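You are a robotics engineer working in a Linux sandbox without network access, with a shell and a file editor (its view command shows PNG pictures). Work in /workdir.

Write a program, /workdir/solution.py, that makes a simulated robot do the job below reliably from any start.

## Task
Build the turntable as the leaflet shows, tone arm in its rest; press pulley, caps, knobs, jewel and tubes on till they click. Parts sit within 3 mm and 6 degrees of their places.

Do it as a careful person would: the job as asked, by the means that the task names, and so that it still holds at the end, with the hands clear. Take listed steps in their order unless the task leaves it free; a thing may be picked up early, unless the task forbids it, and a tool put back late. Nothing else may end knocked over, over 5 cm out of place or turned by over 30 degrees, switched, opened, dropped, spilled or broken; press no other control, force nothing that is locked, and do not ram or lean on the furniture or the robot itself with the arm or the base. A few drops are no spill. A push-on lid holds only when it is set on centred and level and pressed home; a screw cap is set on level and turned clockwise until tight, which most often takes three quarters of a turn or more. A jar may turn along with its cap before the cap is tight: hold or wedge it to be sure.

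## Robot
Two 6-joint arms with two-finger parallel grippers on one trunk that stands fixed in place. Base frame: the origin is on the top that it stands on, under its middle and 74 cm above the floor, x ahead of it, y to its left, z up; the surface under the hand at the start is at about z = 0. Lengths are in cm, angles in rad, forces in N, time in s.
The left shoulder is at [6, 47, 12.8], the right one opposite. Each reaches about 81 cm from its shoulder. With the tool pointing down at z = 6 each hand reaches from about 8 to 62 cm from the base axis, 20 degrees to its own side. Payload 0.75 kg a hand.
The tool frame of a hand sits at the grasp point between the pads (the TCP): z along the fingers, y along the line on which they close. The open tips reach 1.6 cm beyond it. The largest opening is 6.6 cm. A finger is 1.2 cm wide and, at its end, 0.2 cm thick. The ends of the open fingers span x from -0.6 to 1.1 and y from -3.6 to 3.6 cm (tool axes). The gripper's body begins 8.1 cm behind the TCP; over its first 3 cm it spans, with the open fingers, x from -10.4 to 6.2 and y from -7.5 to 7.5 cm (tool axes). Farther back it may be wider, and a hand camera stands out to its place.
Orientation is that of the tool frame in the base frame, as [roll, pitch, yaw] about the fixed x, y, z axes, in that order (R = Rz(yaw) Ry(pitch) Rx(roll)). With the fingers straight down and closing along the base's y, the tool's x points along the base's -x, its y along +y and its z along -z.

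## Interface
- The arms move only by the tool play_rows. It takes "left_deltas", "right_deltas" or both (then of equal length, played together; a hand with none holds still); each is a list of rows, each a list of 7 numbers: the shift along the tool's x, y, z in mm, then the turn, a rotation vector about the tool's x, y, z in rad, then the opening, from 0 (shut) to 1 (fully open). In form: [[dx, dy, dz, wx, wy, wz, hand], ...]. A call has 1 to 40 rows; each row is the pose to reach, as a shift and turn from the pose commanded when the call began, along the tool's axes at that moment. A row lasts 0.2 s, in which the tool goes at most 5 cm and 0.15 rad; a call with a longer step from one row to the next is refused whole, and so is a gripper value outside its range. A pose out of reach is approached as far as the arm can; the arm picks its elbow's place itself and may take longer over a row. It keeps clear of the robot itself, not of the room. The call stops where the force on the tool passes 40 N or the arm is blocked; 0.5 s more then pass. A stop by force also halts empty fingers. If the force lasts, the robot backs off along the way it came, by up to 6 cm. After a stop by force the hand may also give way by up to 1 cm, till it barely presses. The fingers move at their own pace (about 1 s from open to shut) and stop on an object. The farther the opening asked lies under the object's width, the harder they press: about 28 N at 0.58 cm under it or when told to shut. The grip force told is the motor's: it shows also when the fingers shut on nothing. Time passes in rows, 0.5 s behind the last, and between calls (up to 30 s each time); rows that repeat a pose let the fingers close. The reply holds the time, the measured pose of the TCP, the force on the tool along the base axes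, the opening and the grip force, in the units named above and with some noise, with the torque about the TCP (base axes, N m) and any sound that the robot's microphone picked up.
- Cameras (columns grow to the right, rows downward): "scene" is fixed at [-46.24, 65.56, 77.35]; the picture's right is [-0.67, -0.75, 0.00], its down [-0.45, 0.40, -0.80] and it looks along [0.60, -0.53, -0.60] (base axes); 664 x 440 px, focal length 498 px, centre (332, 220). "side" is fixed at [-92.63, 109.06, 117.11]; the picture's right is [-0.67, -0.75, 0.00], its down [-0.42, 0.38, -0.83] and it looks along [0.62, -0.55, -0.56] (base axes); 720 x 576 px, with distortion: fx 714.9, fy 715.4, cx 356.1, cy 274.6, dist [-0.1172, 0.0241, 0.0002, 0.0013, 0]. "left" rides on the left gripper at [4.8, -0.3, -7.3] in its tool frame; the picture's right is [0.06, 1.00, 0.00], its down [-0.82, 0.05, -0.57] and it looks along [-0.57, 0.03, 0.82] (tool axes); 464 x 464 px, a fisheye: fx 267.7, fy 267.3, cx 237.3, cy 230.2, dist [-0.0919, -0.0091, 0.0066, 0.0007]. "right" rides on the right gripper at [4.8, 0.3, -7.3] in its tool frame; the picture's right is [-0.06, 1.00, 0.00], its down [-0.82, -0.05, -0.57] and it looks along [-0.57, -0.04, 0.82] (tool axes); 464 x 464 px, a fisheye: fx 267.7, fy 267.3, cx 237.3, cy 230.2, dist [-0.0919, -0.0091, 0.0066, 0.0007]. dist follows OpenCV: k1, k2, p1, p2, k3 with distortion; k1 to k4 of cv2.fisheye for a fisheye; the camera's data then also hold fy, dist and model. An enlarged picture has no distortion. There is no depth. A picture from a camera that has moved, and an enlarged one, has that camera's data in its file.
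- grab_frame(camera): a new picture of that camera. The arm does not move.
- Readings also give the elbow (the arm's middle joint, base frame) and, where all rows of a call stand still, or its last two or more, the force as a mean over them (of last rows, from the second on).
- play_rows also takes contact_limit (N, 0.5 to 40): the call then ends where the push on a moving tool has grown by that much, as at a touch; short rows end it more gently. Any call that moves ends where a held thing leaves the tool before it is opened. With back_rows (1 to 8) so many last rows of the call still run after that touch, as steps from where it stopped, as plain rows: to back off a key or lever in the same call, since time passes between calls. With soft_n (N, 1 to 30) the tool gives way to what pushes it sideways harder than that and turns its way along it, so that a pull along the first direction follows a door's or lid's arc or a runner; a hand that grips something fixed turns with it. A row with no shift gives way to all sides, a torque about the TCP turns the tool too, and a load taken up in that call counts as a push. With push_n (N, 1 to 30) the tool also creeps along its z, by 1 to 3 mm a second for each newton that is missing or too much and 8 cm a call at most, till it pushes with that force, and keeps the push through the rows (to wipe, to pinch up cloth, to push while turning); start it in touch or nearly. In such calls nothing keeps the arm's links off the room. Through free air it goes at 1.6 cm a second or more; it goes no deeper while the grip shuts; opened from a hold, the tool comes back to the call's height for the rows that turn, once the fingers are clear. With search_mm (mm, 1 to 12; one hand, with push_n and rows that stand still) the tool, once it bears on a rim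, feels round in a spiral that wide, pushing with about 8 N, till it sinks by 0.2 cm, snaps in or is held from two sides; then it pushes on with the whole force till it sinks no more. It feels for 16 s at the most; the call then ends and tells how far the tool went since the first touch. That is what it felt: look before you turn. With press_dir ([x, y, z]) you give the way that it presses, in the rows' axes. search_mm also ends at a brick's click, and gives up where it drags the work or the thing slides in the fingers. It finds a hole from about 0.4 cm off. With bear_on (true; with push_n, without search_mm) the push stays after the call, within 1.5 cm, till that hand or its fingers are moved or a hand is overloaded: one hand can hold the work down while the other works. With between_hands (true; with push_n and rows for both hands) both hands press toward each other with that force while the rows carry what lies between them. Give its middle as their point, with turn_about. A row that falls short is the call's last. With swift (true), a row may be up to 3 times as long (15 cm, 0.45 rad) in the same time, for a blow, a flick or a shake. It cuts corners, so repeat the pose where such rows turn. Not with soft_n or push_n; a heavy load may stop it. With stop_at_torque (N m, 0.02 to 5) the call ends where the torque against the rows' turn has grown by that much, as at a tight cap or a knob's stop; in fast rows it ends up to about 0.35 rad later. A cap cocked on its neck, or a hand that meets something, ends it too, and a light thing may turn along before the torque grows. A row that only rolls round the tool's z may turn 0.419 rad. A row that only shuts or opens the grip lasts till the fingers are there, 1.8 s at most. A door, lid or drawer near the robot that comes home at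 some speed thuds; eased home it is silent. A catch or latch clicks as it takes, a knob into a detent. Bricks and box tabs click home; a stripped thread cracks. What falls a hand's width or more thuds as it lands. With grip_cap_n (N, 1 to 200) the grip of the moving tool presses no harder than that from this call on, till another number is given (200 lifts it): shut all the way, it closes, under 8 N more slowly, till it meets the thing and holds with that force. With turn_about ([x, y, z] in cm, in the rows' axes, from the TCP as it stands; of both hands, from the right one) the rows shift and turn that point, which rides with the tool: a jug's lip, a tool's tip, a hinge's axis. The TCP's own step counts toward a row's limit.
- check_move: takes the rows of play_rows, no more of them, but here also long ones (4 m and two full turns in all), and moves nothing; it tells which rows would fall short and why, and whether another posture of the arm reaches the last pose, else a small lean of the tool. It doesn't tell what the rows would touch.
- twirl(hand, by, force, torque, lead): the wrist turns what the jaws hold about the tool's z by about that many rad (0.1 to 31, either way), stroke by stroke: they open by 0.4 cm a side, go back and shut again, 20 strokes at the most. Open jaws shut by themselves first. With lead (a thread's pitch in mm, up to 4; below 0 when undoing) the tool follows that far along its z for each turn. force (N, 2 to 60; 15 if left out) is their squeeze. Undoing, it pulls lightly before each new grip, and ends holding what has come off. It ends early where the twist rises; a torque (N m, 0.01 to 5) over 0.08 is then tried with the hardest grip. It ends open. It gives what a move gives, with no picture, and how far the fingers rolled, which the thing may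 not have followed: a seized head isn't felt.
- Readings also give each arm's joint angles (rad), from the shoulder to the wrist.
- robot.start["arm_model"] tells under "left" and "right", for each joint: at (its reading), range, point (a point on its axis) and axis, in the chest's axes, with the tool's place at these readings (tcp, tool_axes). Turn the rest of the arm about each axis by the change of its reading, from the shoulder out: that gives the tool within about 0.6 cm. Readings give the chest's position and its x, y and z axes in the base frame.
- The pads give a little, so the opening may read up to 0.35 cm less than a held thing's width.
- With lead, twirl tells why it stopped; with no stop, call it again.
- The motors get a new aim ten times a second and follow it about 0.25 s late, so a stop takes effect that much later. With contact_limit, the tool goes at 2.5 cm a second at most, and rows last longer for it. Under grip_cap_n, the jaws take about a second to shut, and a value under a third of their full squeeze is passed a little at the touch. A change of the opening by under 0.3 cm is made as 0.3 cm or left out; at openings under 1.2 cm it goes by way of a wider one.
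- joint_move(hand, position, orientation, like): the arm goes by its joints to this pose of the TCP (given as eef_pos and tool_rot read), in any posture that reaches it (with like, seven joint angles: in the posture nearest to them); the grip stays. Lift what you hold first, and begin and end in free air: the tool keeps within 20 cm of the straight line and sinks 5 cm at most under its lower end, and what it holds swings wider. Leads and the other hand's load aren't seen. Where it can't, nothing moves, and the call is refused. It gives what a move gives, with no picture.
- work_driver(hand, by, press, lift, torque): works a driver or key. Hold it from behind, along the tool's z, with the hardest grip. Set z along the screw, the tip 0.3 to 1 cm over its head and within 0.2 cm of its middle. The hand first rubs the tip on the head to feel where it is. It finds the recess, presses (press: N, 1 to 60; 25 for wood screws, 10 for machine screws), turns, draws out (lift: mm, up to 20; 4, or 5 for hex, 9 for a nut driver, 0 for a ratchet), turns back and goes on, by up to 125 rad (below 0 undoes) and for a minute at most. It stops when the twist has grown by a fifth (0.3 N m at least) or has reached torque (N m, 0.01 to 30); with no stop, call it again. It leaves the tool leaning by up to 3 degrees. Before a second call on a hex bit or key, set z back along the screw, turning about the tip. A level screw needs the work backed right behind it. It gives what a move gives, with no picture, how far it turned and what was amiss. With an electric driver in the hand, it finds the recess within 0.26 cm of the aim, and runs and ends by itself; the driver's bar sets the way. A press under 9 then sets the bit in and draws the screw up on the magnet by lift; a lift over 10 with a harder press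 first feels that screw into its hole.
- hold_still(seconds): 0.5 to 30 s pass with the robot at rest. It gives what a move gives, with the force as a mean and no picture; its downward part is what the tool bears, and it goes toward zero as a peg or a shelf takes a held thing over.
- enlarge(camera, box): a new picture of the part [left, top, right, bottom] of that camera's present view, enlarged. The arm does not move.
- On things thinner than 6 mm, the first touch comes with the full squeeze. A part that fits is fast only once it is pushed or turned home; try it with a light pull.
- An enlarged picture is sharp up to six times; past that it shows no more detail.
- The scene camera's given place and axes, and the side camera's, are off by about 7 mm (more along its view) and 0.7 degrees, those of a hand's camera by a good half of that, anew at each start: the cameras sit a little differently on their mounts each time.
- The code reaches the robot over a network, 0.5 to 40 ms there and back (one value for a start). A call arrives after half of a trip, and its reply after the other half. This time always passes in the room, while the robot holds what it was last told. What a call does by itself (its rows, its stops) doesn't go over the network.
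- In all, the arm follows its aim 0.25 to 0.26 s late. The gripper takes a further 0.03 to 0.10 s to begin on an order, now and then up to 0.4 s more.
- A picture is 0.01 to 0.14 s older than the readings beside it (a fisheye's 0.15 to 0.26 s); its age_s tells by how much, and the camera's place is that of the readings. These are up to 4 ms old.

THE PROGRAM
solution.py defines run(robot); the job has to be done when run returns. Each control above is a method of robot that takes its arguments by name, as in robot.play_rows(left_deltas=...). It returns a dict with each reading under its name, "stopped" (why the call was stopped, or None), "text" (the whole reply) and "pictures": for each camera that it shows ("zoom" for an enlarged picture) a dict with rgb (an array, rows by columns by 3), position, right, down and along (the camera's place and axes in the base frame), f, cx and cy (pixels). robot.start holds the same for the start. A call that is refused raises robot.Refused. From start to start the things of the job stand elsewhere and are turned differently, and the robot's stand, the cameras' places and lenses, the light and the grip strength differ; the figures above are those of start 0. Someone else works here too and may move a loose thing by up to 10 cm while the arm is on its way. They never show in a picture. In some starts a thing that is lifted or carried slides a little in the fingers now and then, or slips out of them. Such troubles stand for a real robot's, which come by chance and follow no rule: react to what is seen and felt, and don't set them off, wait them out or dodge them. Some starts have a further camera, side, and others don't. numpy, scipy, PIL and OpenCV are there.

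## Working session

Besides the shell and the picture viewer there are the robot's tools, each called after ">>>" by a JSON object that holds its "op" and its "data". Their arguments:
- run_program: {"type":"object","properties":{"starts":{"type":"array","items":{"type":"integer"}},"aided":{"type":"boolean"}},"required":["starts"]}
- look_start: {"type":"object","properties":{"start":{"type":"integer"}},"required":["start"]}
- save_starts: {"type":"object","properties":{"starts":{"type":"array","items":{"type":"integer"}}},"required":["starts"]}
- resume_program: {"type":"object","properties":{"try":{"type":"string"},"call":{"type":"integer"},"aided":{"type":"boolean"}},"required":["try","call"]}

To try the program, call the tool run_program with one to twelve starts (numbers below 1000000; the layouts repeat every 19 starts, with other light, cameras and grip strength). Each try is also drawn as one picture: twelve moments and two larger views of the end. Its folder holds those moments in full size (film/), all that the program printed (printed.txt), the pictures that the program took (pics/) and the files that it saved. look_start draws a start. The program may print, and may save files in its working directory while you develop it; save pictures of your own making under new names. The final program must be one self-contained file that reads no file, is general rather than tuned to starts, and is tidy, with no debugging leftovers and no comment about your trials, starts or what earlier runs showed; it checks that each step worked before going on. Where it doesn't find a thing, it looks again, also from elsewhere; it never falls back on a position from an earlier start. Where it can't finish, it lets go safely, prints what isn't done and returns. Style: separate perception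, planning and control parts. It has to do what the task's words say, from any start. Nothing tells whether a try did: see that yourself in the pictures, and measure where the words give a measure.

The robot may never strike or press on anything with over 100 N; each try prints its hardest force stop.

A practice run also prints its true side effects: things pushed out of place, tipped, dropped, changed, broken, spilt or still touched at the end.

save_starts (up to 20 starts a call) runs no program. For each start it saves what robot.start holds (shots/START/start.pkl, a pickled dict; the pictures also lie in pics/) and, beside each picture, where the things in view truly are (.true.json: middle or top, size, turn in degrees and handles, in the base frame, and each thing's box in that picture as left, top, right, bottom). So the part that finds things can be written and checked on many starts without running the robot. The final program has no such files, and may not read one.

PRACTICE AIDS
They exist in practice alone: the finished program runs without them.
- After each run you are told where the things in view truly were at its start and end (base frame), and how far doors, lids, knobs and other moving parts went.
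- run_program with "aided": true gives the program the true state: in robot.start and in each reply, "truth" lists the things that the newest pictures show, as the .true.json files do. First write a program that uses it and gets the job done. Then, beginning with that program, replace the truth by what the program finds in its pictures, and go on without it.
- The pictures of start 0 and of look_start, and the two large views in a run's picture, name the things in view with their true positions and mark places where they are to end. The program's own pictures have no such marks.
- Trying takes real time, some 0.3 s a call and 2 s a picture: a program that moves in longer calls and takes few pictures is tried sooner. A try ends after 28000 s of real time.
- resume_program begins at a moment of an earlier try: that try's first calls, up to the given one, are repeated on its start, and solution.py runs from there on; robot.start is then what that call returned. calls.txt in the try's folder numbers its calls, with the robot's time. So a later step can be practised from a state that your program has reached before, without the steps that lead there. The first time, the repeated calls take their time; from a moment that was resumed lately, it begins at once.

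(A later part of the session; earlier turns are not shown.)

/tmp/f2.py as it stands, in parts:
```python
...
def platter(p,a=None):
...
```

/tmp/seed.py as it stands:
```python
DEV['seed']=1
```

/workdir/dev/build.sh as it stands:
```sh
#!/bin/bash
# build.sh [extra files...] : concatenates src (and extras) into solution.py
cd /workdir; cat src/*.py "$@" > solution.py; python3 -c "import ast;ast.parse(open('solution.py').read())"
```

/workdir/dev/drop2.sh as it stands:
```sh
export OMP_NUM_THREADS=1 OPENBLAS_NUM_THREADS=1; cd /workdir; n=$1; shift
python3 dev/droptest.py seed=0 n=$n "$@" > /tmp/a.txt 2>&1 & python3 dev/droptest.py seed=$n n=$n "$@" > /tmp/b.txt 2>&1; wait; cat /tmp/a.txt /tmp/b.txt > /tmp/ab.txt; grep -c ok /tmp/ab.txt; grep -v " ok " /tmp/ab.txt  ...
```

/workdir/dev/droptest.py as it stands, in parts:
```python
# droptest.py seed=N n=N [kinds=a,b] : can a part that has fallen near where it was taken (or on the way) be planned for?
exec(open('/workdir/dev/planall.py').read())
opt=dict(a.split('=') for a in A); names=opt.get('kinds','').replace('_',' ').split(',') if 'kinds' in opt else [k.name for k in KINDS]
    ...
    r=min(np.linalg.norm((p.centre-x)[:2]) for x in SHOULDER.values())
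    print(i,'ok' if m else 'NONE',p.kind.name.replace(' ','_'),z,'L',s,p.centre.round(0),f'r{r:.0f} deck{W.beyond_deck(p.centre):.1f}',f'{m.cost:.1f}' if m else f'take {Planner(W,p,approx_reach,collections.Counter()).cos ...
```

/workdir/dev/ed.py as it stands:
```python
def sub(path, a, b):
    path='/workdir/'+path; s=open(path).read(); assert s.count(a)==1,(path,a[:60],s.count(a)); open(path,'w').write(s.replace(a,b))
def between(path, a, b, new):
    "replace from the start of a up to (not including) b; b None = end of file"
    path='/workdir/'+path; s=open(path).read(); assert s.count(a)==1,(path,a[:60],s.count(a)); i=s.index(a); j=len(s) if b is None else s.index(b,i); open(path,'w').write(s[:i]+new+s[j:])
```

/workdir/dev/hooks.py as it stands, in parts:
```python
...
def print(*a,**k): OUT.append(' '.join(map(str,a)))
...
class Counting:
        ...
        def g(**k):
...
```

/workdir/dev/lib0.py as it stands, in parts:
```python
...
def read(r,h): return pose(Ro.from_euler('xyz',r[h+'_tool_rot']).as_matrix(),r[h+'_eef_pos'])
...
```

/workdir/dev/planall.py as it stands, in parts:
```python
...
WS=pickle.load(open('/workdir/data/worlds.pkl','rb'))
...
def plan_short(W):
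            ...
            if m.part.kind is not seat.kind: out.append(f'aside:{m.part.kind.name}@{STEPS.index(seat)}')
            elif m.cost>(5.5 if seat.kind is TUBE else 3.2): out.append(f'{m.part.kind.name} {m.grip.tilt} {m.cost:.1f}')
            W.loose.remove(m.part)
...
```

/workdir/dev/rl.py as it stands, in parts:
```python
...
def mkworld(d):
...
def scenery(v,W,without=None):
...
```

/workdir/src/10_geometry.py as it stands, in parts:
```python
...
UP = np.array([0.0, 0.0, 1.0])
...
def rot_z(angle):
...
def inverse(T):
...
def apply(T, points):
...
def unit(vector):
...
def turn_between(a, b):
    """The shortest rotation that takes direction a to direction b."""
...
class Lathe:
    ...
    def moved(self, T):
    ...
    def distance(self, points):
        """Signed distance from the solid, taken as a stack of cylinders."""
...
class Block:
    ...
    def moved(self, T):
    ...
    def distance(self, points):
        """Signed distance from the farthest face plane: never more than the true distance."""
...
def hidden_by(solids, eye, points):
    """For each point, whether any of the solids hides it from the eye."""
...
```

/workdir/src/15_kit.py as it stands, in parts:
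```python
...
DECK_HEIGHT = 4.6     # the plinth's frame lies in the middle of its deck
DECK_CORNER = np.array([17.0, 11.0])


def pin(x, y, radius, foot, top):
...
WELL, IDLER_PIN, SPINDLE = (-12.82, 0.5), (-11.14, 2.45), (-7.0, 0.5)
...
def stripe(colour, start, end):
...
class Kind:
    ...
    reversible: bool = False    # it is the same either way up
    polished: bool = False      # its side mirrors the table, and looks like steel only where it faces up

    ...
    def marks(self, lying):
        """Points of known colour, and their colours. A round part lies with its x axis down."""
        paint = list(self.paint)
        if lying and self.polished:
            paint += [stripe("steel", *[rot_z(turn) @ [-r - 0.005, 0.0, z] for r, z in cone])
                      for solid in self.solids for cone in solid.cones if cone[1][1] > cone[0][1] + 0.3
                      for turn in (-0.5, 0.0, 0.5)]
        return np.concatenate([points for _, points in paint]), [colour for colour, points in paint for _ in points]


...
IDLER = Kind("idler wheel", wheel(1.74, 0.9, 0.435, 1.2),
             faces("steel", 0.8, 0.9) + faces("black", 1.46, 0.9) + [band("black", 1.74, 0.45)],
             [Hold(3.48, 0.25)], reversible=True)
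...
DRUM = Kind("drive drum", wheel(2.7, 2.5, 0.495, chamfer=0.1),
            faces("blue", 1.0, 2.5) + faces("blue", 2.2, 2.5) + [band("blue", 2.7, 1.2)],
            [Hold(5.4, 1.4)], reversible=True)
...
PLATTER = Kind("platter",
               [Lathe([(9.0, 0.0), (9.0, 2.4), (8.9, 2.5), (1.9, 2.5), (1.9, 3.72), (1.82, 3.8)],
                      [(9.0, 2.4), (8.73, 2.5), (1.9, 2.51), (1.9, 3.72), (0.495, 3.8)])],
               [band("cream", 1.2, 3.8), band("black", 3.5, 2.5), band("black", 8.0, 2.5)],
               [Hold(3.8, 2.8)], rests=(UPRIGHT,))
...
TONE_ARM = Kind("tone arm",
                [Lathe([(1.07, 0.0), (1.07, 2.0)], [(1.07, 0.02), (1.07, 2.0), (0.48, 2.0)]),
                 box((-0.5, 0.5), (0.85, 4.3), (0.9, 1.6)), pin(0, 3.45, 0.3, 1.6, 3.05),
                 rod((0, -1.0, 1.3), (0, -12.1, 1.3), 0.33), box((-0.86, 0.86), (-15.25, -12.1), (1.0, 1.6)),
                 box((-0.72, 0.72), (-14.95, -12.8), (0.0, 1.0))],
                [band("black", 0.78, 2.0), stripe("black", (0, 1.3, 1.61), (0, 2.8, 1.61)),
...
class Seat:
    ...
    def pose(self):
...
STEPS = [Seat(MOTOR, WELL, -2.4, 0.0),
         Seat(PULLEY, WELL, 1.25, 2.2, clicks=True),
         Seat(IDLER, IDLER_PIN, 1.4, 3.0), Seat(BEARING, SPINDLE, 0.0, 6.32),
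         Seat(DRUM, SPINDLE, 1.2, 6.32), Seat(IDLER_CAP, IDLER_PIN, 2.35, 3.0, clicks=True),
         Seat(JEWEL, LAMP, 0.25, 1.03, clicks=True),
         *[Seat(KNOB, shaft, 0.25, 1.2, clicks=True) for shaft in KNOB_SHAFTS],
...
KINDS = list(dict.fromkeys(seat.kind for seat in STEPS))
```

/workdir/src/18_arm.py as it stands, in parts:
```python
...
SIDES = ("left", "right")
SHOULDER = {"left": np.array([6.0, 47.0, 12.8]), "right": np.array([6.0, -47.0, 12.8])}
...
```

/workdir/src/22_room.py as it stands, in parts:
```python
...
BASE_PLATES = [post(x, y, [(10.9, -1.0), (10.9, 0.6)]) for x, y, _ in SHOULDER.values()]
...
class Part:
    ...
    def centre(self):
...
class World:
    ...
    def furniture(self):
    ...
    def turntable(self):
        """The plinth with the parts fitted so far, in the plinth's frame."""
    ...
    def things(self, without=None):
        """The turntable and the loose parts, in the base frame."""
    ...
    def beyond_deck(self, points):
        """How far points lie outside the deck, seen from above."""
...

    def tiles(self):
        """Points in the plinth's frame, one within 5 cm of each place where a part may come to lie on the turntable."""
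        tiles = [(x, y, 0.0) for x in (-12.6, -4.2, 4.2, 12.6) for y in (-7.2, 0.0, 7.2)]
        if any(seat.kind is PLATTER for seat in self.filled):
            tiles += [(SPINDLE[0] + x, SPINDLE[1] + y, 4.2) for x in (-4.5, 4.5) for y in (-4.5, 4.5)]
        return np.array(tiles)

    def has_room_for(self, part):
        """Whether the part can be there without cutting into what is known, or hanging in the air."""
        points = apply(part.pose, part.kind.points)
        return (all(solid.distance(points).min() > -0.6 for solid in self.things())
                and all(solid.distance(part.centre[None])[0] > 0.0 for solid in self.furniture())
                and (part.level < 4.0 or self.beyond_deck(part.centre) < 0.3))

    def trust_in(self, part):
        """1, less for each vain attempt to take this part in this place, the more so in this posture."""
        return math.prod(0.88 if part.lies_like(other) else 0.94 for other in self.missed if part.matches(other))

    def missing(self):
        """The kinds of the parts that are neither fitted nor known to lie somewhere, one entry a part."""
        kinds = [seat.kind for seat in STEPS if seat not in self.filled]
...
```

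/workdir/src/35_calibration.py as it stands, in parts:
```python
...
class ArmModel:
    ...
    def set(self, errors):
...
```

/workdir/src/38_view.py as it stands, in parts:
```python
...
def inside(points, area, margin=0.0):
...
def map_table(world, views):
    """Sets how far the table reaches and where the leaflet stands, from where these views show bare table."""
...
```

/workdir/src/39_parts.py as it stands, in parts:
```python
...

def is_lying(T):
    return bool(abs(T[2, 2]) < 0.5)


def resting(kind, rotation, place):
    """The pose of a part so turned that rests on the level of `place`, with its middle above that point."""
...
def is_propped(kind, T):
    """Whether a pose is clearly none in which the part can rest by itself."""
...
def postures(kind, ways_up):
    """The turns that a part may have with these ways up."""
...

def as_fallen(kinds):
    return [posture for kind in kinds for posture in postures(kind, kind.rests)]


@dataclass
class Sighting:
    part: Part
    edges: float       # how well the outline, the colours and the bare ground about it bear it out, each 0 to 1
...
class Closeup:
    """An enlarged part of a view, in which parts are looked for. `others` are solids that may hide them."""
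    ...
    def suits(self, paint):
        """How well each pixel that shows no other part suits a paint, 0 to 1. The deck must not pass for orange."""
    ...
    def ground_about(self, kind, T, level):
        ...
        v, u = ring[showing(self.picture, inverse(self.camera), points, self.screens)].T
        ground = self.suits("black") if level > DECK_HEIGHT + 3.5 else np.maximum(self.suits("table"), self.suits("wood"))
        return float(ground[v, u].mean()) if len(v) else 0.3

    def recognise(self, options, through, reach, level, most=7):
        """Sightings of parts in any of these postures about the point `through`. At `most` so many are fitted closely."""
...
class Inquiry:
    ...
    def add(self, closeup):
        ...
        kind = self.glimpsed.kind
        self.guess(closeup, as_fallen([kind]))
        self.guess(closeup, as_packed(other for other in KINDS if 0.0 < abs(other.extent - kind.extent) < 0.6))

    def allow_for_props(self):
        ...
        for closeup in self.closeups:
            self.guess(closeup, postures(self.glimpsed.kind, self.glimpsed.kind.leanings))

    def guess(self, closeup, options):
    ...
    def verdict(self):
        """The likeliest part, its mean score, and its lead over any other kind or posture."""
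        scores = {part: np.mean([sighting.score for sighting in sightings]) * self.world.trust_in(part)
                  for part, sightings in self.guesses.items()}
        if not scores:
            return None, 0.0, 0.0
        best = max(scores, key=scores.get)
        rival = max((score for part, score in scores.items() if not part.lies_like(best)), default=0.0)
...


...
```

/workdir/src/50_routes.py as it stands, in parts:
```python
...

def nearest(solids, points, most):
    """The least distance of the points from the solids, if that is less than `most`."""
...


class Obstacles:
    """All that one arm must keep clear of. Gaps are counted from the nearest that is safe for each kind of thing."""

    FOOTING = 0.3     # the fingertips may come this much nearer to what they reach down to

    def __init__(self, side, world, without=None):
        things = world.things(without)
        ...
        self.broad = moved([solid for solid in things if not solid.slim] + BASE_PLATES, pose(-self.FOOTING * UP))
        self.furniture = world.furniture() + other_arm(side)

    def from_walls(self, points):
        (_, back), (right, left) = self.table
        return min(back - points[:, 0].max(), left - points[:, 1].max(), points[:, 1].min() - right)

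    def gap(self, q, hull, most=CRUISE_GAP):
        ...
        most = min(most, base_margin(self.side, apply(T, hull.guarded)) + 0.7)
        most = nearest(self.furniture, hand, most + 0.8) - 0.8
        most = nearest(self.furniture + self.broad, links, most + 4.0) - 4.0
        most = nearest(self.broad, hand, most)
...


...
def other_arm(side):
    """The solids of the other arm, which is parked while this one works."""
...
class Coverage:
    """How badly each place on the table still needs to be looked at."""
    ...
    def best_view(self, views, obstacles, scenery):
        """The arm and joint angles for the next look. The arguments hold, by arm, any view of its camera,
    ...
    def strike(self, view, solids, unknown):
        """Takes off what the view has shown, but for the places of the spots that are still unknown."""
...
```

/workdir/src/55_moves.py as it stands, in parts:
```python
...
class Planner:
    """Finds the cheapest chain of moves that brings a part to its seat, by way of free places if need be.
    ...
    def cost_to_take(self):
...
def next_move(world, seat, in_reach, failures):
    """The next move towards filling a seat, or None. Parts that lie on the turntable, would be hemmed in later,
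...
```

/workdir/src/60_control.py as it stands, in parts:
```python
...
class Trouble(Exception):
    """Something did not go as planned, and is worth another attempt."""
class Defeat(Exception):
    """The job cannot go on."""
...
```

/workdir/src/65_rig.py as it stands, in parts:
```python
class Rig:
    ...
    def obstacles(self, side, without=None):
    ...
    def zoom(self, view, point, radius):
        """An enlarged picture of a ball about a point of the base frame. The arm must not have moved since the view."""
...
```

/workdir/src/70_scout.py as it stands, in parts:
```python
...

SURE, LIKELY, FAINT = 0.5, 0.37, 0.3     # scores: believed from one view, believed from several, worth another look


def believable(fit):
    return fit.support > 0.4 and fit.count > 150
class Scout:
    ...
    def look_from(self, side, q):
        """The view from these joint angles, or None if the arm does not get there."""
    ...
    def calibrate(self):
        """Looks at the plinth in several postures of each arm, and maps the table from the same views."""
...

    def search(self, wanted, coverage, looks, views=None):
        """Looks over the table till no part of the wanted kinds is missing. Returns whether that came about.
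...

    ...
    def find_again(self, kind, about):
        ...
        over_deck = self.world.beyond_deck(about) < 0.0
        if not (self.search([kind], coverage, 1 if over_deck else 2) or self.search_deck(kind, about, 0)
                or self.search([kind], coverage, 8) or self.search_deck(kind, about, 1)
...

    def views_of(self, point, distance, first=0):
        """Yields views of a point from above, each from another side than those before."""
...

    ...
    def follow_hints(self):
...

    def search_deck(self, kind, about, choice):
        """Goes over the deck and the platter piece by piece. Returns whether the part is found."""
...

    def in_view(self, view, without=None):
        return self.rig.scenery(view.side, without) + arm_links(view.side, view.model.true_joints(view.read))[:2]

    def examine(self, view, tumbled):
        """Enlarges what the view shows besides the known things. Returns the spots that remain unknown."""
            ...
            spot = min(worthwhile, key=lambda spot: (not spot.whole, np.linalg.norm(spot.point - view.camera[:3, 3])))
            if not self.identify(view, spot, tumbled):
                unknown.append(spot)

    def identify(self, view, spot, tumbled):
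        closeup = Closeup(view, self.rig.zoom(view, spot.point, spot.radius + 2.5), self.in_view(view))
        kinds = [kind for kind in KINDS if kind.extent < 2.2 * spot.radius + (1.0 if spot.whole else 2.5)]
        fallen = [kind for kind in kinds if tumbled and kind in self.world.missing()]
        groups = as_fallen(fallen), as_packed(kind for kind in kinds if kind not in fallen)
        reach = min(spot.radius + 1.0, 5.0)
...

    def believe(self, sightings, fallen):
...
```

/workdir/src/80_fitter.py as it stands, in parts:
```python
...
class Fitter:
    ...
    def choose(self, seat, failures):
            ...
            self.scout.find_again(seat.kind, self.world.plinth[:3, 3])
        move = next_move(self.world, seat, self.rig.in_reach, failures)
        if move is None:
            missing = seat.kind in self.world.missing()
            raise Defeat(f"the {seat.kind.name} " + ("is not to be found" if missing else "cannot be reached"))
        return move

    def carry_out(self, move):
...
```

```bash
cd /workdir; python3 - <<'EOF'
import sys; sys.path.insert(0,'dev')
from ed import *
sub('src/15_kit.py','''        paint = list(self.paint)
        if lying and self.polished:
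            paint += [stripe("steel", *[rot_z(turn) @ [-r - 0.005, 0.0, z] for r, z in cone])
                      for solid in self.solids for cone in solid.cones if cone[1][1] > cone[0][1] + 0.3
                      for turn in (-0.5, 0.0, 0.5)]
''','''        paint = self.paint
        if lying and self.polished:
            paint = [stripe("steel", *[rot_z(turn) @ [-r - 0.005, 0.0, z] for r, z in cone])
                     for solid in self.solids for cone in solid.cones if cone[1][1] > cone[0][1] + 0.3
                     for turn in (-0.5, 0.0, 0.5)]
''')
sub('src/15_kit.py',"# its side mirrors the table, and looks like steel only where it faces up","# it mirrors the table, and looks like steel only where it faces up")
sub('src/70_scout.py','''SURE, LIKELY, FAINT = 0.5, 0.37, 0.3     # scores: believed from one view, believed from several, worth another look


''','')
sub('src/39_parts.py','''def is_lying(T):''','''SURE, LIKELY, FAINT = 0.5, 0.37, 0.3     # scores: believed from one view, believed from several, worth another look


def is_lying(T):''')
sub('src/39_parts.py','''        """The likeliest part, its mean score, and its lead over any other kind or posture."""
        scores = {part: np.mean([sighting.score for sighting in sightings]) * self.world.trust_in(part)
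                  for part, sightings in self.guesses.items()}
''','''        """The likeliest part, its mean score, and its lead over any other kind or posture.
        As a propped part has the freedom to fit almost anything a little, it counts only if it fits well."""
        means = {part: np.mean([sighting.score for sighting in sightings]) for part, sightings in self.guesses.items()}
        scores = {part: mean * self.world.trust_in(part) for part, mean in means.items()
                  if mean > SURE or not is_propped(part.kind, part.pose)}
''')
EOF
cat dev/planall.py | head -30
cat > dev/touchtest.py <<'EOF'
# touchtest.py seed=N n=N [kinds=a,b] : can a fallen part that has come to rest AGAINST something be planned for?
exec(open('/workdir/dev/planall.py').read())
opt=dict(a.split('=') for a in A); names=opt.get('kinds','').replace('_',' ').split(',') if 'kinds' in opt else [k.name for k in KINDS if k is not PLATTER]+['knob','knob','tube','tube']
if 'x' in opt: exec(open(opt['x']).read())
def case(i):
    R=np.random.default_rng(i)
    while True:
        s=int(R.integers(19)); kind=KN[names[i%len(names)]]; W=mkworld(WS[s]); seat=[x for x in STEPS if x.kind is kind][-1]
        own=[p for p in W.loose if p.kind is kind]
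        if not own: continue
        src=own[R.integers(len(own))].centre; W.filled=STEPS[:STEPS.index(seat)]; W.loose=[p for p in W.loose if KINDS.index(p.kind)>KINDS.index(kind)]
        for p in W.loose: p.can_wait=True
        f=0 if R.random()<0.75 else R.random(); c=src+f*((W.plinth@seat.pose)[:3,3]-src)+R.normal(0,3,3); c[2]=DECK_HEIGHT*(W.beyond_deck(c)<0)
        if c[2] and STEPS[14] in W.filled and math.dist(apply(inverse(W.plinth),c)[:2],SPINDLE)<9: continue
        z=1 if kind in(IDLER,DRUM) or R.random()<0.3 else 0
        P=[r for _,r in as_fallen([kind]) if abs(r[2,2]-z)<0.1]; rotn=P[R.integers(len(P))]
        way=unit(np.cross(rotn[:,2],UP))*R.choice([-1,1]) if not z else rot_z(R.random()*7)[:,0]
        S=[('plinth' if j==0 else 'deckthing',x) for j,x in enumerate(moved(W.turntable(),W.plinth))]+[(p.kind.name.replace(' ','_'),x) for p in W.loose for x in p.solids]+[('stand' if j==0 else 'robot',x) for j,x in enumerate(W.furniture())]+[('plate',x) for x in BASE_PLATES]
        S=[(n,x) for n,x in S if np.linalg.norm(x.centre-c)<x.extent+25]
        def gap(c,rotn):
            pts=apply(resting(kind,rotn,c),kind.points); pts=pts[pts[:,2]>c[2]+0.2]; return min((x.distance(pts).min() if not(n=='plinth' and c[2]) else 9,n) for n,x in S)
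        if gap(c,rotn)[0]<0: continue
        gone=0
        while (g:=gap(c,rotn))[0]>0.03 and gone<14: c=c+way*g[0]; gone+=g[0]
        if gone>=14 or (c[2] and W.beyond_deck(c)>-0.3): continue
        if g[1] in('plinth','stand') and not z and kind is not TONE_ARM and R.random()<0.6:
            x=[x for n,x in S if n==g[1]][0]; q=c+UP*(1.0 if g[1]=='plinth' else 0.3); nrm=unit(np.array([x.distance((q+e*.01)[None])[0]-x.distance(q[None])[0] for e in np.eye(3)])*[1,1,0])
            ax=np.cross(nrm,UP); rotn=turn_between(rotn[:,2],ax*np.sign(ax@rotn[:,2]))@rotn; c=c+nrm*2; gone=0
            while (g:=gap(c,rotn))[0]>0.03 and gone<6: c=c-nrm*g[0]; gone+=g[0]
            if g[0]<-0.05: continue
        p=Part(kind,resting(kind,rotn,c),True)
        if not inside(apply(p.pose,kind.points),W.table,1).all(): continue
        W.loose.append(p); return s,W,seat,p,z,g[1]
if 'n' in opt or 'only' in opt:
  for i in (map(int,opt['only'].split(',')) if 'only' in opt else range(int(opt['seed']),int(opt['seed'])+int(opt['n']))):
    s,W,seat,p,z,what=case(i); t=time.time(); m=next_move(W,seat,approx_reach,collections.Counter())
    r=min(np.linalg.norm((p.centre-x)[:2]) for x in SHOULDER.values())
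    print(i,'ok' if m else 'NONE',what,p.kind.name.replace(' ','_'),z,'L',s,p.centre.round(0),f'r{r:.0f} deck{W.beyond_deck(p.centre):.1f}',f'{m.cost:.1f}' if m else f'take {Planner(W,p,approx_reach,collections.Counter()).cost_to_take():.1f}',f'{time.time()-t:.0f}s',flush=True)
EOF
sed 's/droptest/touchtest/g' dev/drop2.sh > dev/touch2.sh; chmod +x dev/touch2.sh; dev/build.sh dev/hooks.py; time bash dev/touch2.sh 95; awk '{print $3}' /tmp/ab.txt | sort | uniq -c
```

```text
import sys; A=sys.argv[1:]; sys.argv=sys.argv[:1]
exec(open('/workdir/dev/plantest.py').read())
WS=pickle.load(open('/workdir/data/worlds.pkl','rb'))
def approx_reach(side,tool,opening): return joints_for(side,tool)[2]<2.85 and base_margin(side,apply(tool,bare_hull(opening).guarded))>0.0
def plan_short(W):
    out=[];t=time.time(); n=0
    for seat in STEPS:
        for _ in range(8):
            m=next_move(W,seat,approx_reach,collections.Counter()); n+=1
            if not m: out.append('NONE '+seat.kind.name); [W.loose.remove(p) for p in [p for p in W.loose if p.kind is seat.kind][:1]]; break
            if m.part.kind is not seat.kind: out.append(f'aside:{m.part.kind.name}@{STEPS.index(seat)}')
            elif m.cost>(5.5 if seat.kind is TUBE else 3.2): out.append(f'{m.part.kind.name} {m.grip.tilt} {m.cost:.1f}')
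            W.loose.remove(m.part)
            if m.seat: break
            W.loose.append(Part(m.part.kind,m.place@inverse(m.pick)@m.part.pose))
        W.filled.append(seat)
    return n,round(time.time()-t),out
if __name__=='__main__' and A and A[0].isdigit():
    for s in map(int,A): print(s,*plan_short(mkworld(WS[s])),flush=True)
94
                                                                                    ~~~^^^^^^^^^^^^^^^^^^^^^^^^^^^^^^^^^^^^^^^^^^^^^^^^^^^^^^^^^^^^^^^^^^^^^^^^^^^^
                      ~~~~^^^
       ~~~^^^^^^^^
    if gap(c,rotn)[0]<0: continue
30 NONE deckthing arm_rest 0 L 18 [33. -3.  6.] r51 deck-6.1 take inf 1s
ValueError: min() iterable argument is empty
  File "/workdir/dev/touchtest.py", line 21, in gap
  File "/workdir/dev/touchtest.py", line 22, in case
  File "/workdir/dev/touchtest.py", line 36, in <module>
    s,W,seat,p,z,what=case(i); t=time.time(); m=next_move(W,seat,approx_reach,collections.Counter())
48 NONE plate spindle_cap 0 L 0 [ 18. -46.   1.] r12 deck41.6 take inf 5s
52 NONE plinth counterweight 0 L 4 [20. -5.  1.] r44 deck1.2 take inf 2s
22 NONE plinth thrust_bearing 0 L 14 [26. 16.  1.] r37 deck1.0 take inf 1s
Traceback (most recent call last):
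84 NONE stand capacitor 0 L 0 [51.  1.  1.] r65 deck21.7 take inf 1s
65 NONE stand capacitor 1 L 3 [52. -8.  2.] r60 deck10.8 take inf 1s
8 NONE stand capacitor 1 L 7 [ 62. -14.   2.] r65 deck19.3 take inf 1s
54 NONE stand knob 0 L 5 [ 61. -25.   1.] r59 deck17.3 take inf 1s
64 NONE stand knob 1 L 9 [53. -9.  1.] r61 deck12.8 take inf 1s
104 NONE stand tube 0 L 13 [51. -3.  1.] r63 deck16.5 take inf 1s
37 NONE stand tube 0 L 13 [51. -3.  1.] r63 deck16.5 take inf 1s
17 NONE stand tube 0 L 14 [53.  4.  1.] r63 deck9.9 take inf 1s
55 NONE stand tube 0 L 18 [51. -4.  1.] r62 deck8.2 take inf 1s
47 NONE stand tube 0 L 2 [54. -4.  1.] r64 deck11.5 take inf 1s
      3 
      4 arm_pillar
      3 arm_rest
      2 capacitor
      1 continue
      7 counterweight
     11 deckthing
      4 drive_drum
      1 iterable
      2 knob
      3 line
      1 m=next_move(W,seat,approx_reach,collections.Counter())
     11 plate
      6 platter
     19 plinth
      1 recent
      1 return
      3 spindle_cap
     18 stand
     12 tone_arm
      6 tube
real	2m11.161s
user	2m27.639s
sys	0m0.572s
```

```bash
cd /workdir; python3 - <<'EOF'
import sys; sys.path.insert(0,'dev')
from ed import *
# margin to furniture for the fingers
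sub('src/50_routes.py','''        self.furniture = world.furniture() + other_arm(side)
''','''        self.furniture = world.furniture() + other_arm(side)
        self.finger_margin = self.MARGIN
        if without is not None:     # where the part is, the furniture is not
            self.finger_margin = nearest(self.furniture, apply(without.pose, without.kind.points), self.MARGIN)
''')
sub('src/50_routes.py','''    FOOTING = 0.3     # the fingertips may come this much nearer to what they reach down to
''','''    FOOTING = 0.3     # the fingertips may come this much nearer to what they reach down to
    MARGIN = 0.8      # by which the furniture may be nearer than it is thought to be
''')
sub('src/50_routes.py','''        most = nearest(self.furniture, hand, most + 0.8) - 0.8
''','''        for points, margin in zip(np.split(hand, [len(hull.BODY_POINTS)]), (self.MARGIN, self.finger_margin)):
            most = nearest(self.furniture, points, most + margin) - margin
''')
# postures
sub('src/39_parts.py','''def as_fallen(kinds):
    return [posture for kind in kinds for posture in postures(kind, kind.rests)]
''','''def as_fallen(kinds):
    return [posture for kind in kinds for posture in postures(kind, kind.rests)]


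def as_propped(kinds):
    return [posture for kind in kinds for posture in postures(kind, kind.leanings)]
''')
sub('src/39_parts.py','''            self.guess(closeup, postures(self.glimpsed.kind, self.glimpsed.kind.leanings))''','''            self.guess(closeup, as_propped([self.glimpsed.kind]))''')
sub('src/39_parts.py','''        self.guess(closeup, as_fallen([kind]))''','''        self.guess(closeup, as_fallen([kind]) + [(kind, self.glimpsed.pose[:3, :3])])''')
sub('src/39_parts.py','''        ground = self.suits("black") if level > DECK_HEIGHT + 3.5 else np.maximum(self.suits("table"), self.suits("wood"))
''','''        ground = np.maximum(self.suits("wood"), self.suits("table" if level in (0.0, DECK_HEIGHT) else "black"))
''')
between('src/22_room.py','    def tiles(self):','    def trust_in','''    def tiles(self):
        """Points within 5 cm of all the places where a part would not stand out against the table:
        on the deck, along the plinth's foot, and on the platter."""
        deck = [(x, y, 0.0) for x in (-12.6, -4.2, 4.2, 12.6) for y in (-7.2, 0.0, 7.2)]
        foot = [(x, y, -DECK_HEIGHT) for x in (-18.0, -9.0, 0.0, 9.0, 18.0) for y in (-12.0, -4.0, 4.0, 12.0)
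                if abs(x) > DECK_CORNER[0] or abs(y) > DECK_CORNER[1]]
        mat = np.array([(x, y, MAT_HEIGHT) for x in (-4.5, 4.5) for y in (-4.5, 4.5)])
        platters = [self.plinth @ seat.pose for seat in self.filled if seat.kind is PLATTER]
        platters += [part.pose for part in self.loose if part.kind is PLATTER]
        return np.concatenate([apply(self.plinth, np.array(deck + foot)), *(apply(T, mat) for T in platters)])

    def has_room_for(self, part):
        """Whether the part can be there without cutting into what is known, or hanging in the air."""
        points = apply(part.pose, part.kind.points)
        gap = min(solid.distance(points).min() for solid in self.things())
        under = np.array([[*part.centre[:2], part.level]])
        borne = part.level < 1.5 or min(solid.distance(under)[0] for solid in self.things()) < 0.3 * part.kind.extent
        return gap > -0.6 and borne and all(solid.distance(part.centre[None])[0] > 0.0 for solid in self.furniture())

''')
sub('src/15_kit.py','''DECK_CORNER = np.array([17.0, 11.0])
''','''DECK_CORNER = np.array([17.0, 11.0])
MAT_HEIGHT = 2.5      # of the platter's top above its foot
''')
between('src/70_scout.py','    def search(self, wanted','    def views_of','''    def search(self, wanted, ways, coverage, looks, views=None):
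        """Looks over the table till no part of the wanted kinds is missing. Returns whether that came about.
        `ways` gives the postures to expect. If earlier `views` are given, the table is mapped further, too."""
        rig = self.rig
        for _ in range(looks):
            choice = coverage.best_view(self.last_view, {side: rig.obstacles(side) for side in SIDES},
                                        {side: rig.scenery(side) for side in SIDES})
            if view := choice and self.look_from(*choice):
                unknown = self.examine(view, ways)
                coverage.strike(view, self.in_view(view), unknown)
                if views is not None:
                    views.append(view)
                    map_table(self.world, views)
                self.follow_hints()
            if not set(wanted) & set(self.world.missing()):
                return True
        return False

    def survey(self):
        """Calibrates the arms and finds the parts of the kit."""
        views, coverage = self.calibrate(), Coverage(self.world)
        if not self.search(KINDS, as_packed, coverage, 8, views):
            self.search(KINDS, as_fallen, coverage, 16, views)

    def find_again(self, kind, about):
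        """Looks for a part that was last known near `about`: nearby first, then on the turntable, then everywhere.
        If that is in vain, all is gone over again in case the part leans on something."""
        first_looks = 1 if self.world.beyond_deck(about) < 0.0 else 2
        for ways in (as_fallen, as_propped):
            nearby = Coverage(self.world, about)
            for stage, (coverage, looks) in enumerate([(nearby, first_looks), (nearby, 8), (Coverage(self.world), 16)]):
                if self.search([kind], ways, coverage, looks) or self.search_tiles(kind, ways, about, stage):
                    return
        self.world.missed = []

''')
between('src/70_scout.py','    def search_deck','    def in_view','''    def search_tiles(self, kind, ways, about, stage):
        """Goes over the turntable piece by piece, from another side at each stage, and at first only near `about`.
        Returns whether the part is found."""
        tiles = self.world.tiles()
        if stage == 0:
            tiles = tiles[np.linalg.norm((tiles - about)[:, :2], axis=1) < 20.0]
        while len(tiles):
            first = tiles[np.argmin(np.linalg.norm(tiles - about, axis=1))]
            near = np.linalg.norm(tiles - first, axis=1) < 13.0
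            group, tiles = tiles[near], tiles[~near]
            if view := next(self.views_of(group.mean(0), 30.0, stage), None):
                for tile in group:
                    closeup = Closeup(view, self.rig.zoom(view, tile, 5.0 + kind.extent), self.in_view(view))
                    self.believe(closeup.recognise(ways([kind]), tile, 5.0, tile[2]), [kind])
                self.follow_hints()
            if kind not in self.world.missing():
                return True
        return False

''')
sub('src/70_scout.py','def examine(self, view, tumbled):','def examine(self, view, ways):')
sub('src/70_scout.py','self.identify(view, spot, tumbled)','self.identify(view, spot, ways)')
sub('src/70_scout.py','def identify(self, view, spot, tumbled):','def identify(self, view, spot, ways):')
sub('src/70_scout.py','if tumbled and kind in','if ways is not as_packed and kind in')
sub('src/70_scout.py','groups = as_fallen(fallen), as_packed','groups = ways(fallen), as_packed')
sub('src/80_fitter.py','''        move = next_move(self.world, seat, self.rig.in_reach, failures)
        if move is None:
            missing = seat.kind in self.world.missing()
            raise Defeat(f"the {seat.kind.name} " + ("is not to be found" if missing else "cannot be reached"))
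        return move
''','''        if move := next_move(self.world, seat, self.rig.in_reach, failures):
            return move
        self.in_doubt = next((part for part in self.world.loose if part.kind is seat.kind), None)
        if self.in_doubt is None:
            raise Defeat(f"the {seat.kind.name} is not to be found")
        if failures[None] > 2:
            raise Defeat(f"the {seat.kind.name} cannot be reached")
        self.world.loose.remove(self.in_doubt)
        raise Trouble("it seems to lie out of reach")
''')
s=open('dev/hooks.py').read().replace('search_deck','search_tiles'); open('dev/hooks.py','w').write(s)
sub('dev/touchtest.py',"S=[(n,x) for n,x in S if np.linalg.norm(x.centre-c)<x.extent+25]","S=[(n,x) for n,x in S if np.linalg.norm(x.centre-c)<x.extent+25 or n=='plinth']")
EOF
dev/build.sh dev/hooks.py; time bash dev/touch2.sh 95; awk '{print $3}' /tmp/ab.txt | sort | uniq -c
```

```text
184
30 NONE deckthing arm_rest 0 L 18 [33. -3.  6.] r51 deck-6.1 take inf 1s
163 NONE plate arm_rest 0 L 6 [ 17. -46.   1.] r11 deck30.9 take inf 1s
48 NONE plate spindle_cap 0 L 0 [ 18. -46.   1.] r12 deck41.6 take inf 5s
52 NONE plinth counterweight 0 L 4 [20. -5.  1.] r44 deck1.2 take inf 2s
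22 NONE plinth thrust_bearing 0 L 14 [26. 16.  1.] r37 deck1.0 take inf 1s
167 NONE stand knob 0 L 14 [ 53. -22.   1.] r53 deck9.9 take inf 1s
      6 arm_pillar
      7 arm_rest
      3 capacitor
     12 counterweight
     24 deckthing
      5 drive_drum
      4 knob
     26 plate
      6 platter
     39 plinth
      5 spindle_cap
     26 stand
     15 tone_arm
     12 tube
real	2m13.306s
user	4m23.788s
sys	0m0.774s
```

```bash
cd /workdir; python3 - <<'EOF'
import sys; sys.path.insert(0,'dev')
from ed import *
sub('src/39_parts.py','''        ground = np.maximum(self.suits("wood"), self.suits("table" if level in (0.0, DECK_HEIGHT) else "black"))
''','''        on_platter = abs(level - MAT_HEIGHT) < 0.8 or level > DECK_HEIGHT + 3.5
        ground = self.suits("black") if on_platter else np.maximum(self.suits("table"), self.suits("wood"))
''')
between('src/22_room.py','        points = apply(part.pose, part.kind.points)\n        gap','    def trust_in','''        points, beneath = apply(part.pose, part.kind.points), np.array([[*part.centre[:2], part.level]])
        return (nearest(self.things(), points, 0.0) > -0.6 and nearest(self.furniture(), part.centre[None], 0.1) > 0.0
                and (part.level < 1.5 or nearest(self.things(), beneath, 9.0) < 0.4 + 0.2 * part.kind.extent))

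''')
s=open('src/50_routes.py').read(); i=s.index('def nearest('); j=s.index('class Obstacles'); f=s[i:j]; open('src/50_routes.py','w').write(s[:i]+s[j:]); open('/tmp/f.txt','w').write(f)
EOF
cat src/10_geometry.py
```

```text
# =============================================================================
# Geometry: poses, and the three kinds of solid that everything is described with
# =============================================================================

UP = np.array([0.0, 0.0, 1.0])


def rot(vector):
    return Rotation.from_rotvec(vector).as_matrix()


def rotvec(matrix):
    return Rotation.from_matrix(matrix).as_rotvec()


def rot_y(angle):
    c, s = math.cos(angle), math.sin(angle)
    return np.array([[c, 0.0, s], [0.0, 1.0, 0.0], [-s, 0.0, c]])


def rot_z(angle):
    c, s = math.cos(angle), math.sin(angle)
    return np.array([[c, -s, 0.0], [s, c, 0.0], [0.0, 0.0, 1.0]])


def pose(position=(0.0, 0.0, 0.0), rotation=None):
    T = np.eye(4)
    T[:3, 3] = position
    if rotation is not None:
        T[:3, :3] = rotation
    return T


def inverse(T):
    return pose(-T[:3, :3].T @ T[:3, 3], T[:3, :3].T)


def apply(T, points):
    return np.asarray(points, float) @ T[:3, :3].T + T[:3, 3]


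def shifted(T, shift):
    return pose(T[:3, 3] + shift, T[:3, :3])


def nudged(T, step):
    """T shifted by step[:3] and turned about its own origin by step[3:], both in the outer axes."""
    return pose(T[:3, 3] + step[:3], rot(step[3:]) @ T[:3, :3])


def difference(T, origin):
    """The step that nudges `origin` into T."""
    return np.concatenate([T[:3, 3] - origin[:3, 3], rotvec(T[:3, :3] @ origin[:3, :3].T)])


def unit(vector):
    return vector / (np.linalg.norm(vector, axis=-1, keepdims=True) + 1e-12)


def wrap(angle):
    return (angle + math.pi) % (2 * math.pi) - math.pi


def yaw_of(T):
    return math.atan2(T[1, 0], T[0, 0])


def turn_between(a, b):
    """The shortest rotation that takes direction a to direction b."""
    axis = np.cross(a, b)
    return rot(unit(axis) * math.atan2(np.linalg.norm(axis), np.dot(a, b)))


def spread_out(points, count):
    """The indices of so many of the points: the first, and then always the one farthest from those before."""
    taken = [0][:len(points)]
    while len(taken) < min(count, len(points)):
        taken.append(int(np.argmax([min(math.dist(point, points[i]) for i in taken) for point in points])))
    return taken


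def sample_line(a, b, spacing):
    count = max(2, int(np.linalg.norm(b - a) / spacing))
    share = (np.arange(count)[:, None] + 0.5) / count
    return a + share * (b - a), np.tile(unit(b - a), (count, 1))


def sample_circle(radius, z, spacing):
    count = max(10, int(2 * math.pi * radius / spacing))
    angle = np.arange(count) * 2 * math.pi / count
    c, s = np.cos(angle), np.sin(angle)
    return np.stack([radius * c, radius * s, np.full(count, z)], 1), np.stack([-s, c, 0 * s], 1)


class Lathe:
    """A turned solid. `profile` runs up its outside as (radius, height).

    `rings` are the circles that show on it, if other than the profile's corners.
    """

    def __init__(self, profile, rings=None, at=None):
        self.profile = np.array(profile, float)
        self.rings = list(profile if rings is None else rings)
        self.at = np.eye(4) if at is None else at
        self.radius = self.profile[:, 0].max()
        self.foot, self.top = self.profile[0, 1], self.profile[-1, 1]
        self.cones = [(a, b) for a, b in zip(self.profile, self.profile[1:]) if b[1] > a[1]]
        self.centre = apply(self.at, [0, 0, (self.foot + self.top) / 2])
        self.extent = math.hypot(self.radius, (self.top - self.foot) / 2)
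        self.slim = self.radius < 3.0 and self.top - self.foot > 0.15

    def moved(self, T):
        other = copy.copy(self)
        other.at, other.centre = T @ self.at, apply(T, self.centre)
        return other

    def edges(self, eye, spacing):
        """Points and tangents along all creases and along the outline as seen from `eye`."""
        eye = apply(inverse(self.at), eye)
        pieces = [(np.zeros((0, 3)),) * 2] + [sample_circle(r, z, spacing) for r, z in self.rings]
        away, bearing = math.hypot(eye[0], eye[1]), math.atan2(eye[1], eye[0])
        for (r0, z0), (r1, z1) in self.cones:
            level = r0 + (r1 - r0) * (eye[2] - z0) / (z1 - z0)
            if abs(level) < away and math.hypot(r1 - r0, z1 - z0) > 2 * spacing:
                for angle in bearing + np.array([-1, 1]) * math.acos(level / away):
                    out = np.array([math.cos(angle), math.sin(angle), 0.0])
                    pieces.append(sample_line(out * r0 + UP * z0, out * r1 + UP * z1, spacing))
        points, tangents = map(np.concatenate, zip(*pieces))
        return apply(self.at, points), tangents @ self.at[:3, :3].T

    def hides(self, eye, points, skin=0.012):
        """For each point, whether this solid lies between it and the eye."""
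        back = inverse(self.at)
        p = apply(back, points)
        d = apply(back, eye) - p
        dz = np.where(np.abs(d[:, 2]) < 1e-9, 1e-9, d[:, 2])
        hidden = np.zeros(len(p), bool)
        for (r0, z0), (r1, z1) in self.cones:
            ta, tb = (z0 + skin / 4 - p[:, 2]) / dz, (z1 - skin / 4 - p[:, 2]) / dz
            lo, hi = np.maximum(np.minimum(ta, tb), 0.0), np.minimum(np.maximum(ta, tb), 1.0)
            slope = (r1 - r0) / (z1 - z0)
            r, dr = r0 - skin + slope * (p[:, 2] - z0), slope * dz
            a = d[:, 0] ** 2 + d[:, 1] ** 2 - dr ** 2
            b = p[:, 0] * d[:, 0] + p[:, 1] * d[:, 1] - r * dr
            c = p[:, 0] ** 2 + p[:, 1] ** 2 - r ** 2
            for t in (lo, hi, np.clip(-b / np.maximum(a, 1e-9), lo, hi)):
                hidden |= (lo < hi) & ((a * t + 2 * b) * t + c < 0)
        return hidden

    def distance(self, points):
        """Signed distance from the solid, taken as a stack of cylinders."""
        p = apply(inverse(self.at), points)
        radial = np.hypot(p[..., 0], p[..., 1])
        nearest = np.inf
        for (r0, z0), (r1, z1) in self.cones:
            out, off = radial - max(r0, r1), np.maximum(z0 - p[..., 2], p[..., 2] - z1)
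            gap = np.hypot(np.maximum(out, 0), np.maximum(off, 0)) + np.minimum(np.maximum(out, off), 0)
            nearest = np.minimum(nearest, gap)
        return nearest

    def surface(self, spacing):
        """Points spread over the side and the ends."""
        heights = np.linspace(self.foot, self.top, int((self.top - self.foot) / spacing) + 2)
        circles = [(np.interp(z, self.profile[:, 1], self.profile[:, 0]), z) for z in heights]
        circles += [(r, self.foot) for r in np.arange(0, self.profile[0, 0], spacing)]
        return apply(self.at, np.concatenate([sample_circle(r, z, spacing)[0] for r, z in circles]))


class Block:
    """A convex solid with the given corners. `creases`, if given, pairs the corners of the edges that show."""

    def __init__(self, corners, creases=None):
        self.corners = np.array(corners, float)
        hull = ConvexHull(self.corners)
        self.planes = hull.equations[np.unique(hull.equations.round(6), axis=0, return_index=True)[1]]
        self.creases = creases or [np.delete(simplex, k) for i, simplex in enumerate(hull.simplices)
                                   for k, j in enumerate(hull.neighbors[i])
                                   if i < j and hull.equations[i, :3] @ hull.equations[j, :3] < 0.97]
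        self.centre = (self.corners.min(0) + self.corners.max(0)) / 2
        self.extent = np.linalg.norm(self.corners - self.centre, axis=1).max()
        self.slim = self.extent < 4.0

    def moved(self, T):
        other = copy.copy(self)
        normals = self.planes[:, :3] @ T[:3, :3].T
        other.planes = np.column_stack([normals, self.planes[:, 3] - normals @ T[:3, 3]])
        other.corners, other.centre = apply(T, self.corners), apply(T, self.centre)
        return other

    def edges(self, eye, spacing):
        pieces = [sample_line(self.corners[i], self.corners[j], spacing) for i, j in self.creases]
        return tuple(map(np.concatenate, zip(*pieces)))

    def hides(self, eye, points, skin=0.012):
        height = points @ self.planes[:, :3].T + self.planes[:, 3] + skin
        rate = (eye - points) @ self.planes[:, :3].T
        t = -height / np.where(np.abs(rate) < 1e-9, 1e-9, rate)
        return np.where(rate <= -1e-9, t, 0.0).max(1).clip(0) < np.where(rate > -1e-9, t, 1.0).min(1).clip(None, 1)

    def distance(self, points):
        """Signed distance from the farthest face plane: never more than the true distance."""
        return (points @ self.planes[:, :3].T + self.planes[:, 3]).max(-1)

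    def surface(self, spacing):
        low, high = self.corners.min(0), self.corners.max(0)
        axes = [np.linspace(a, b, int((b - a) / spacing) + 2) for a, b in zip(low, high)]
        grid = np.stack(np.meshgrid(*axes), -1).reshape(-1, 3)
        depth = self.distance(grid)
        return np.concatenate([self.corners, self.edges(None, spacing)[0], grid[(depth < 1e-6) & (depth > -spacing / 2)]])


class Ball:
    slim = True

    def __init__(self, centre, radius):
        self.centre, self.extent = np.array(centre, float), radius

    def moved(self, T):
        return Ball(apply(T, self.centre), self.extent)

    def edges(self, eye, spacing):
        forward = self.extent ** 2 / np.linalg.norm(eye - self.centre)
        points, tangents = sample_circle(math.sqrt(self.extent ** 2 - forward ** 2), forward, spacing)
        facing = turn_between(UP, unit(eye - self.centre))
        return self.centre + points @ facing.T, tangents @ facing.T

    def hides(self, eye, points, skin=0.012):
        rays = unit(eye - points)
        return self.distance(points + rays * ((self.centre - points) * rays).sum(1, keepdims=True).clip(0)) < -skin

    def distance(self, points):
        return np.linalg.norm(points - self.centre, axis=-1) - self.extent

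    def surface(self, spacing):
        angles = np.linspace(0, math.pi, int(math.pi * self.extent / spacing) + 2)
        circles = [sample_circle(self.extent * math.sin(a), self.extent * math.cos(a), spacing)[0] for a in angles]
        return self.centre + np.concatenate(circles)


def box(x, y, z):
    return Block(list(itertools.product(x, y, z)))


def post(x, y, profile, rings=None):
    return Lathe(profile, rings, pose((x, y, 0.0)))


def rod(start, end, radius):
    along = np.subtract(end, start)
    return Lathe([(radius, 0.0), (radius, np.linalg.norm(along))], [], pose(start, turn_between(UP, unit(along))))


def moved(solids, T):
    return [solid.moved(T) for solid in solids]


def hidden_by(solids, eye, points):
    """For each point, whether any of the solids hides it from the eye."""
    hidden = np.zeros(len(points), bool)
    rays = unit(points - eye)
    for solid in solids:
        to_centre = solid.centre - eye
        near = ~hidden & (to_centre @ to_centre - (rays @ to_centre) ** 2 < solid.extent ** 2)
        if near.any():
            hidden[near] = solid.hides(eye, points[near])
    return hidden


def visible_edges(solids, eye, spacing):
    points, tangents = map(np.concatenate, zip(*[solid.edges(eye, spacing) for solid in solids]))
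    seen = ~hidden_by(solids, eye, points)
    return points[seen], tangents[seen]
```

```bash
cd /workdir; python3 - <<'EOF'
import sys; sys.path.insert(0,'dev')
from ed import *
sub('src/10_geometry.py','def hidden_by(solids',open('/tmp/f.txt').read()+'def hidden_by(solids')
EOF
echo "DEV['seed']=3" > /tmp/seed.py; dev/build.sh dev/hooks.py /tmp/seed.py dev/drops.py; python3 -m pyflakes solution.py 2>/dev/null | grep -v "redefinition of unused '_'" | head; python3 dev/inq.py 37:44:176 37:44:88 37:41:672
```

```text
37:44:176 motor t90 h176 [41.4, 5.1, 1.7] 0.60 +0.07 | motor t90 h176 [41.4, 5.1, 1.7] 0.60 +0.05 | level 0.0 3s 4s
       t90 h176 [41.3, 5.1, 1.7] e0.54 c0.87 g0.66  t90 h176 [41.4, 5.1, 1.7] e0.42 c0.72 g0.70
37:44:88 tube t90 h91 [39.7, 8.4, 5.7] 0.33 +0.02 | tube t90 h91 [39.7, 8.4, 5.7] 0.33 +0.02 | level 4.6 4s 6s
       t90 h91 [39.7, 8.4, 5.7] e0.23 c0.33 g0.73  t90 h91 [39.6, 7.9, 5.7] e0.19 c0.33 g0.80  t90 h91 [40.4, 8.2, 5.7] e0.26 c0.39 g0.68
37:41:672 arm pillar t90 h-37 [48.7, -7.2, 1.3] 0.38 +0.07 | arm pillar t90 h-37 [48.7, -7.2, 1.3] 0.38 +0.07 | level 0.0 3s 5s
       t90 h-37 [48.4, -6.7, 1.3] e0.09 c0.45 g0.92  t90 h-39 [48.5, -7.1, 1.3] e0.30 c0.78 g0.95  t90 h-37 [48.7, -7.2, 1.3] e0.20 c0.75 g0.92
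```

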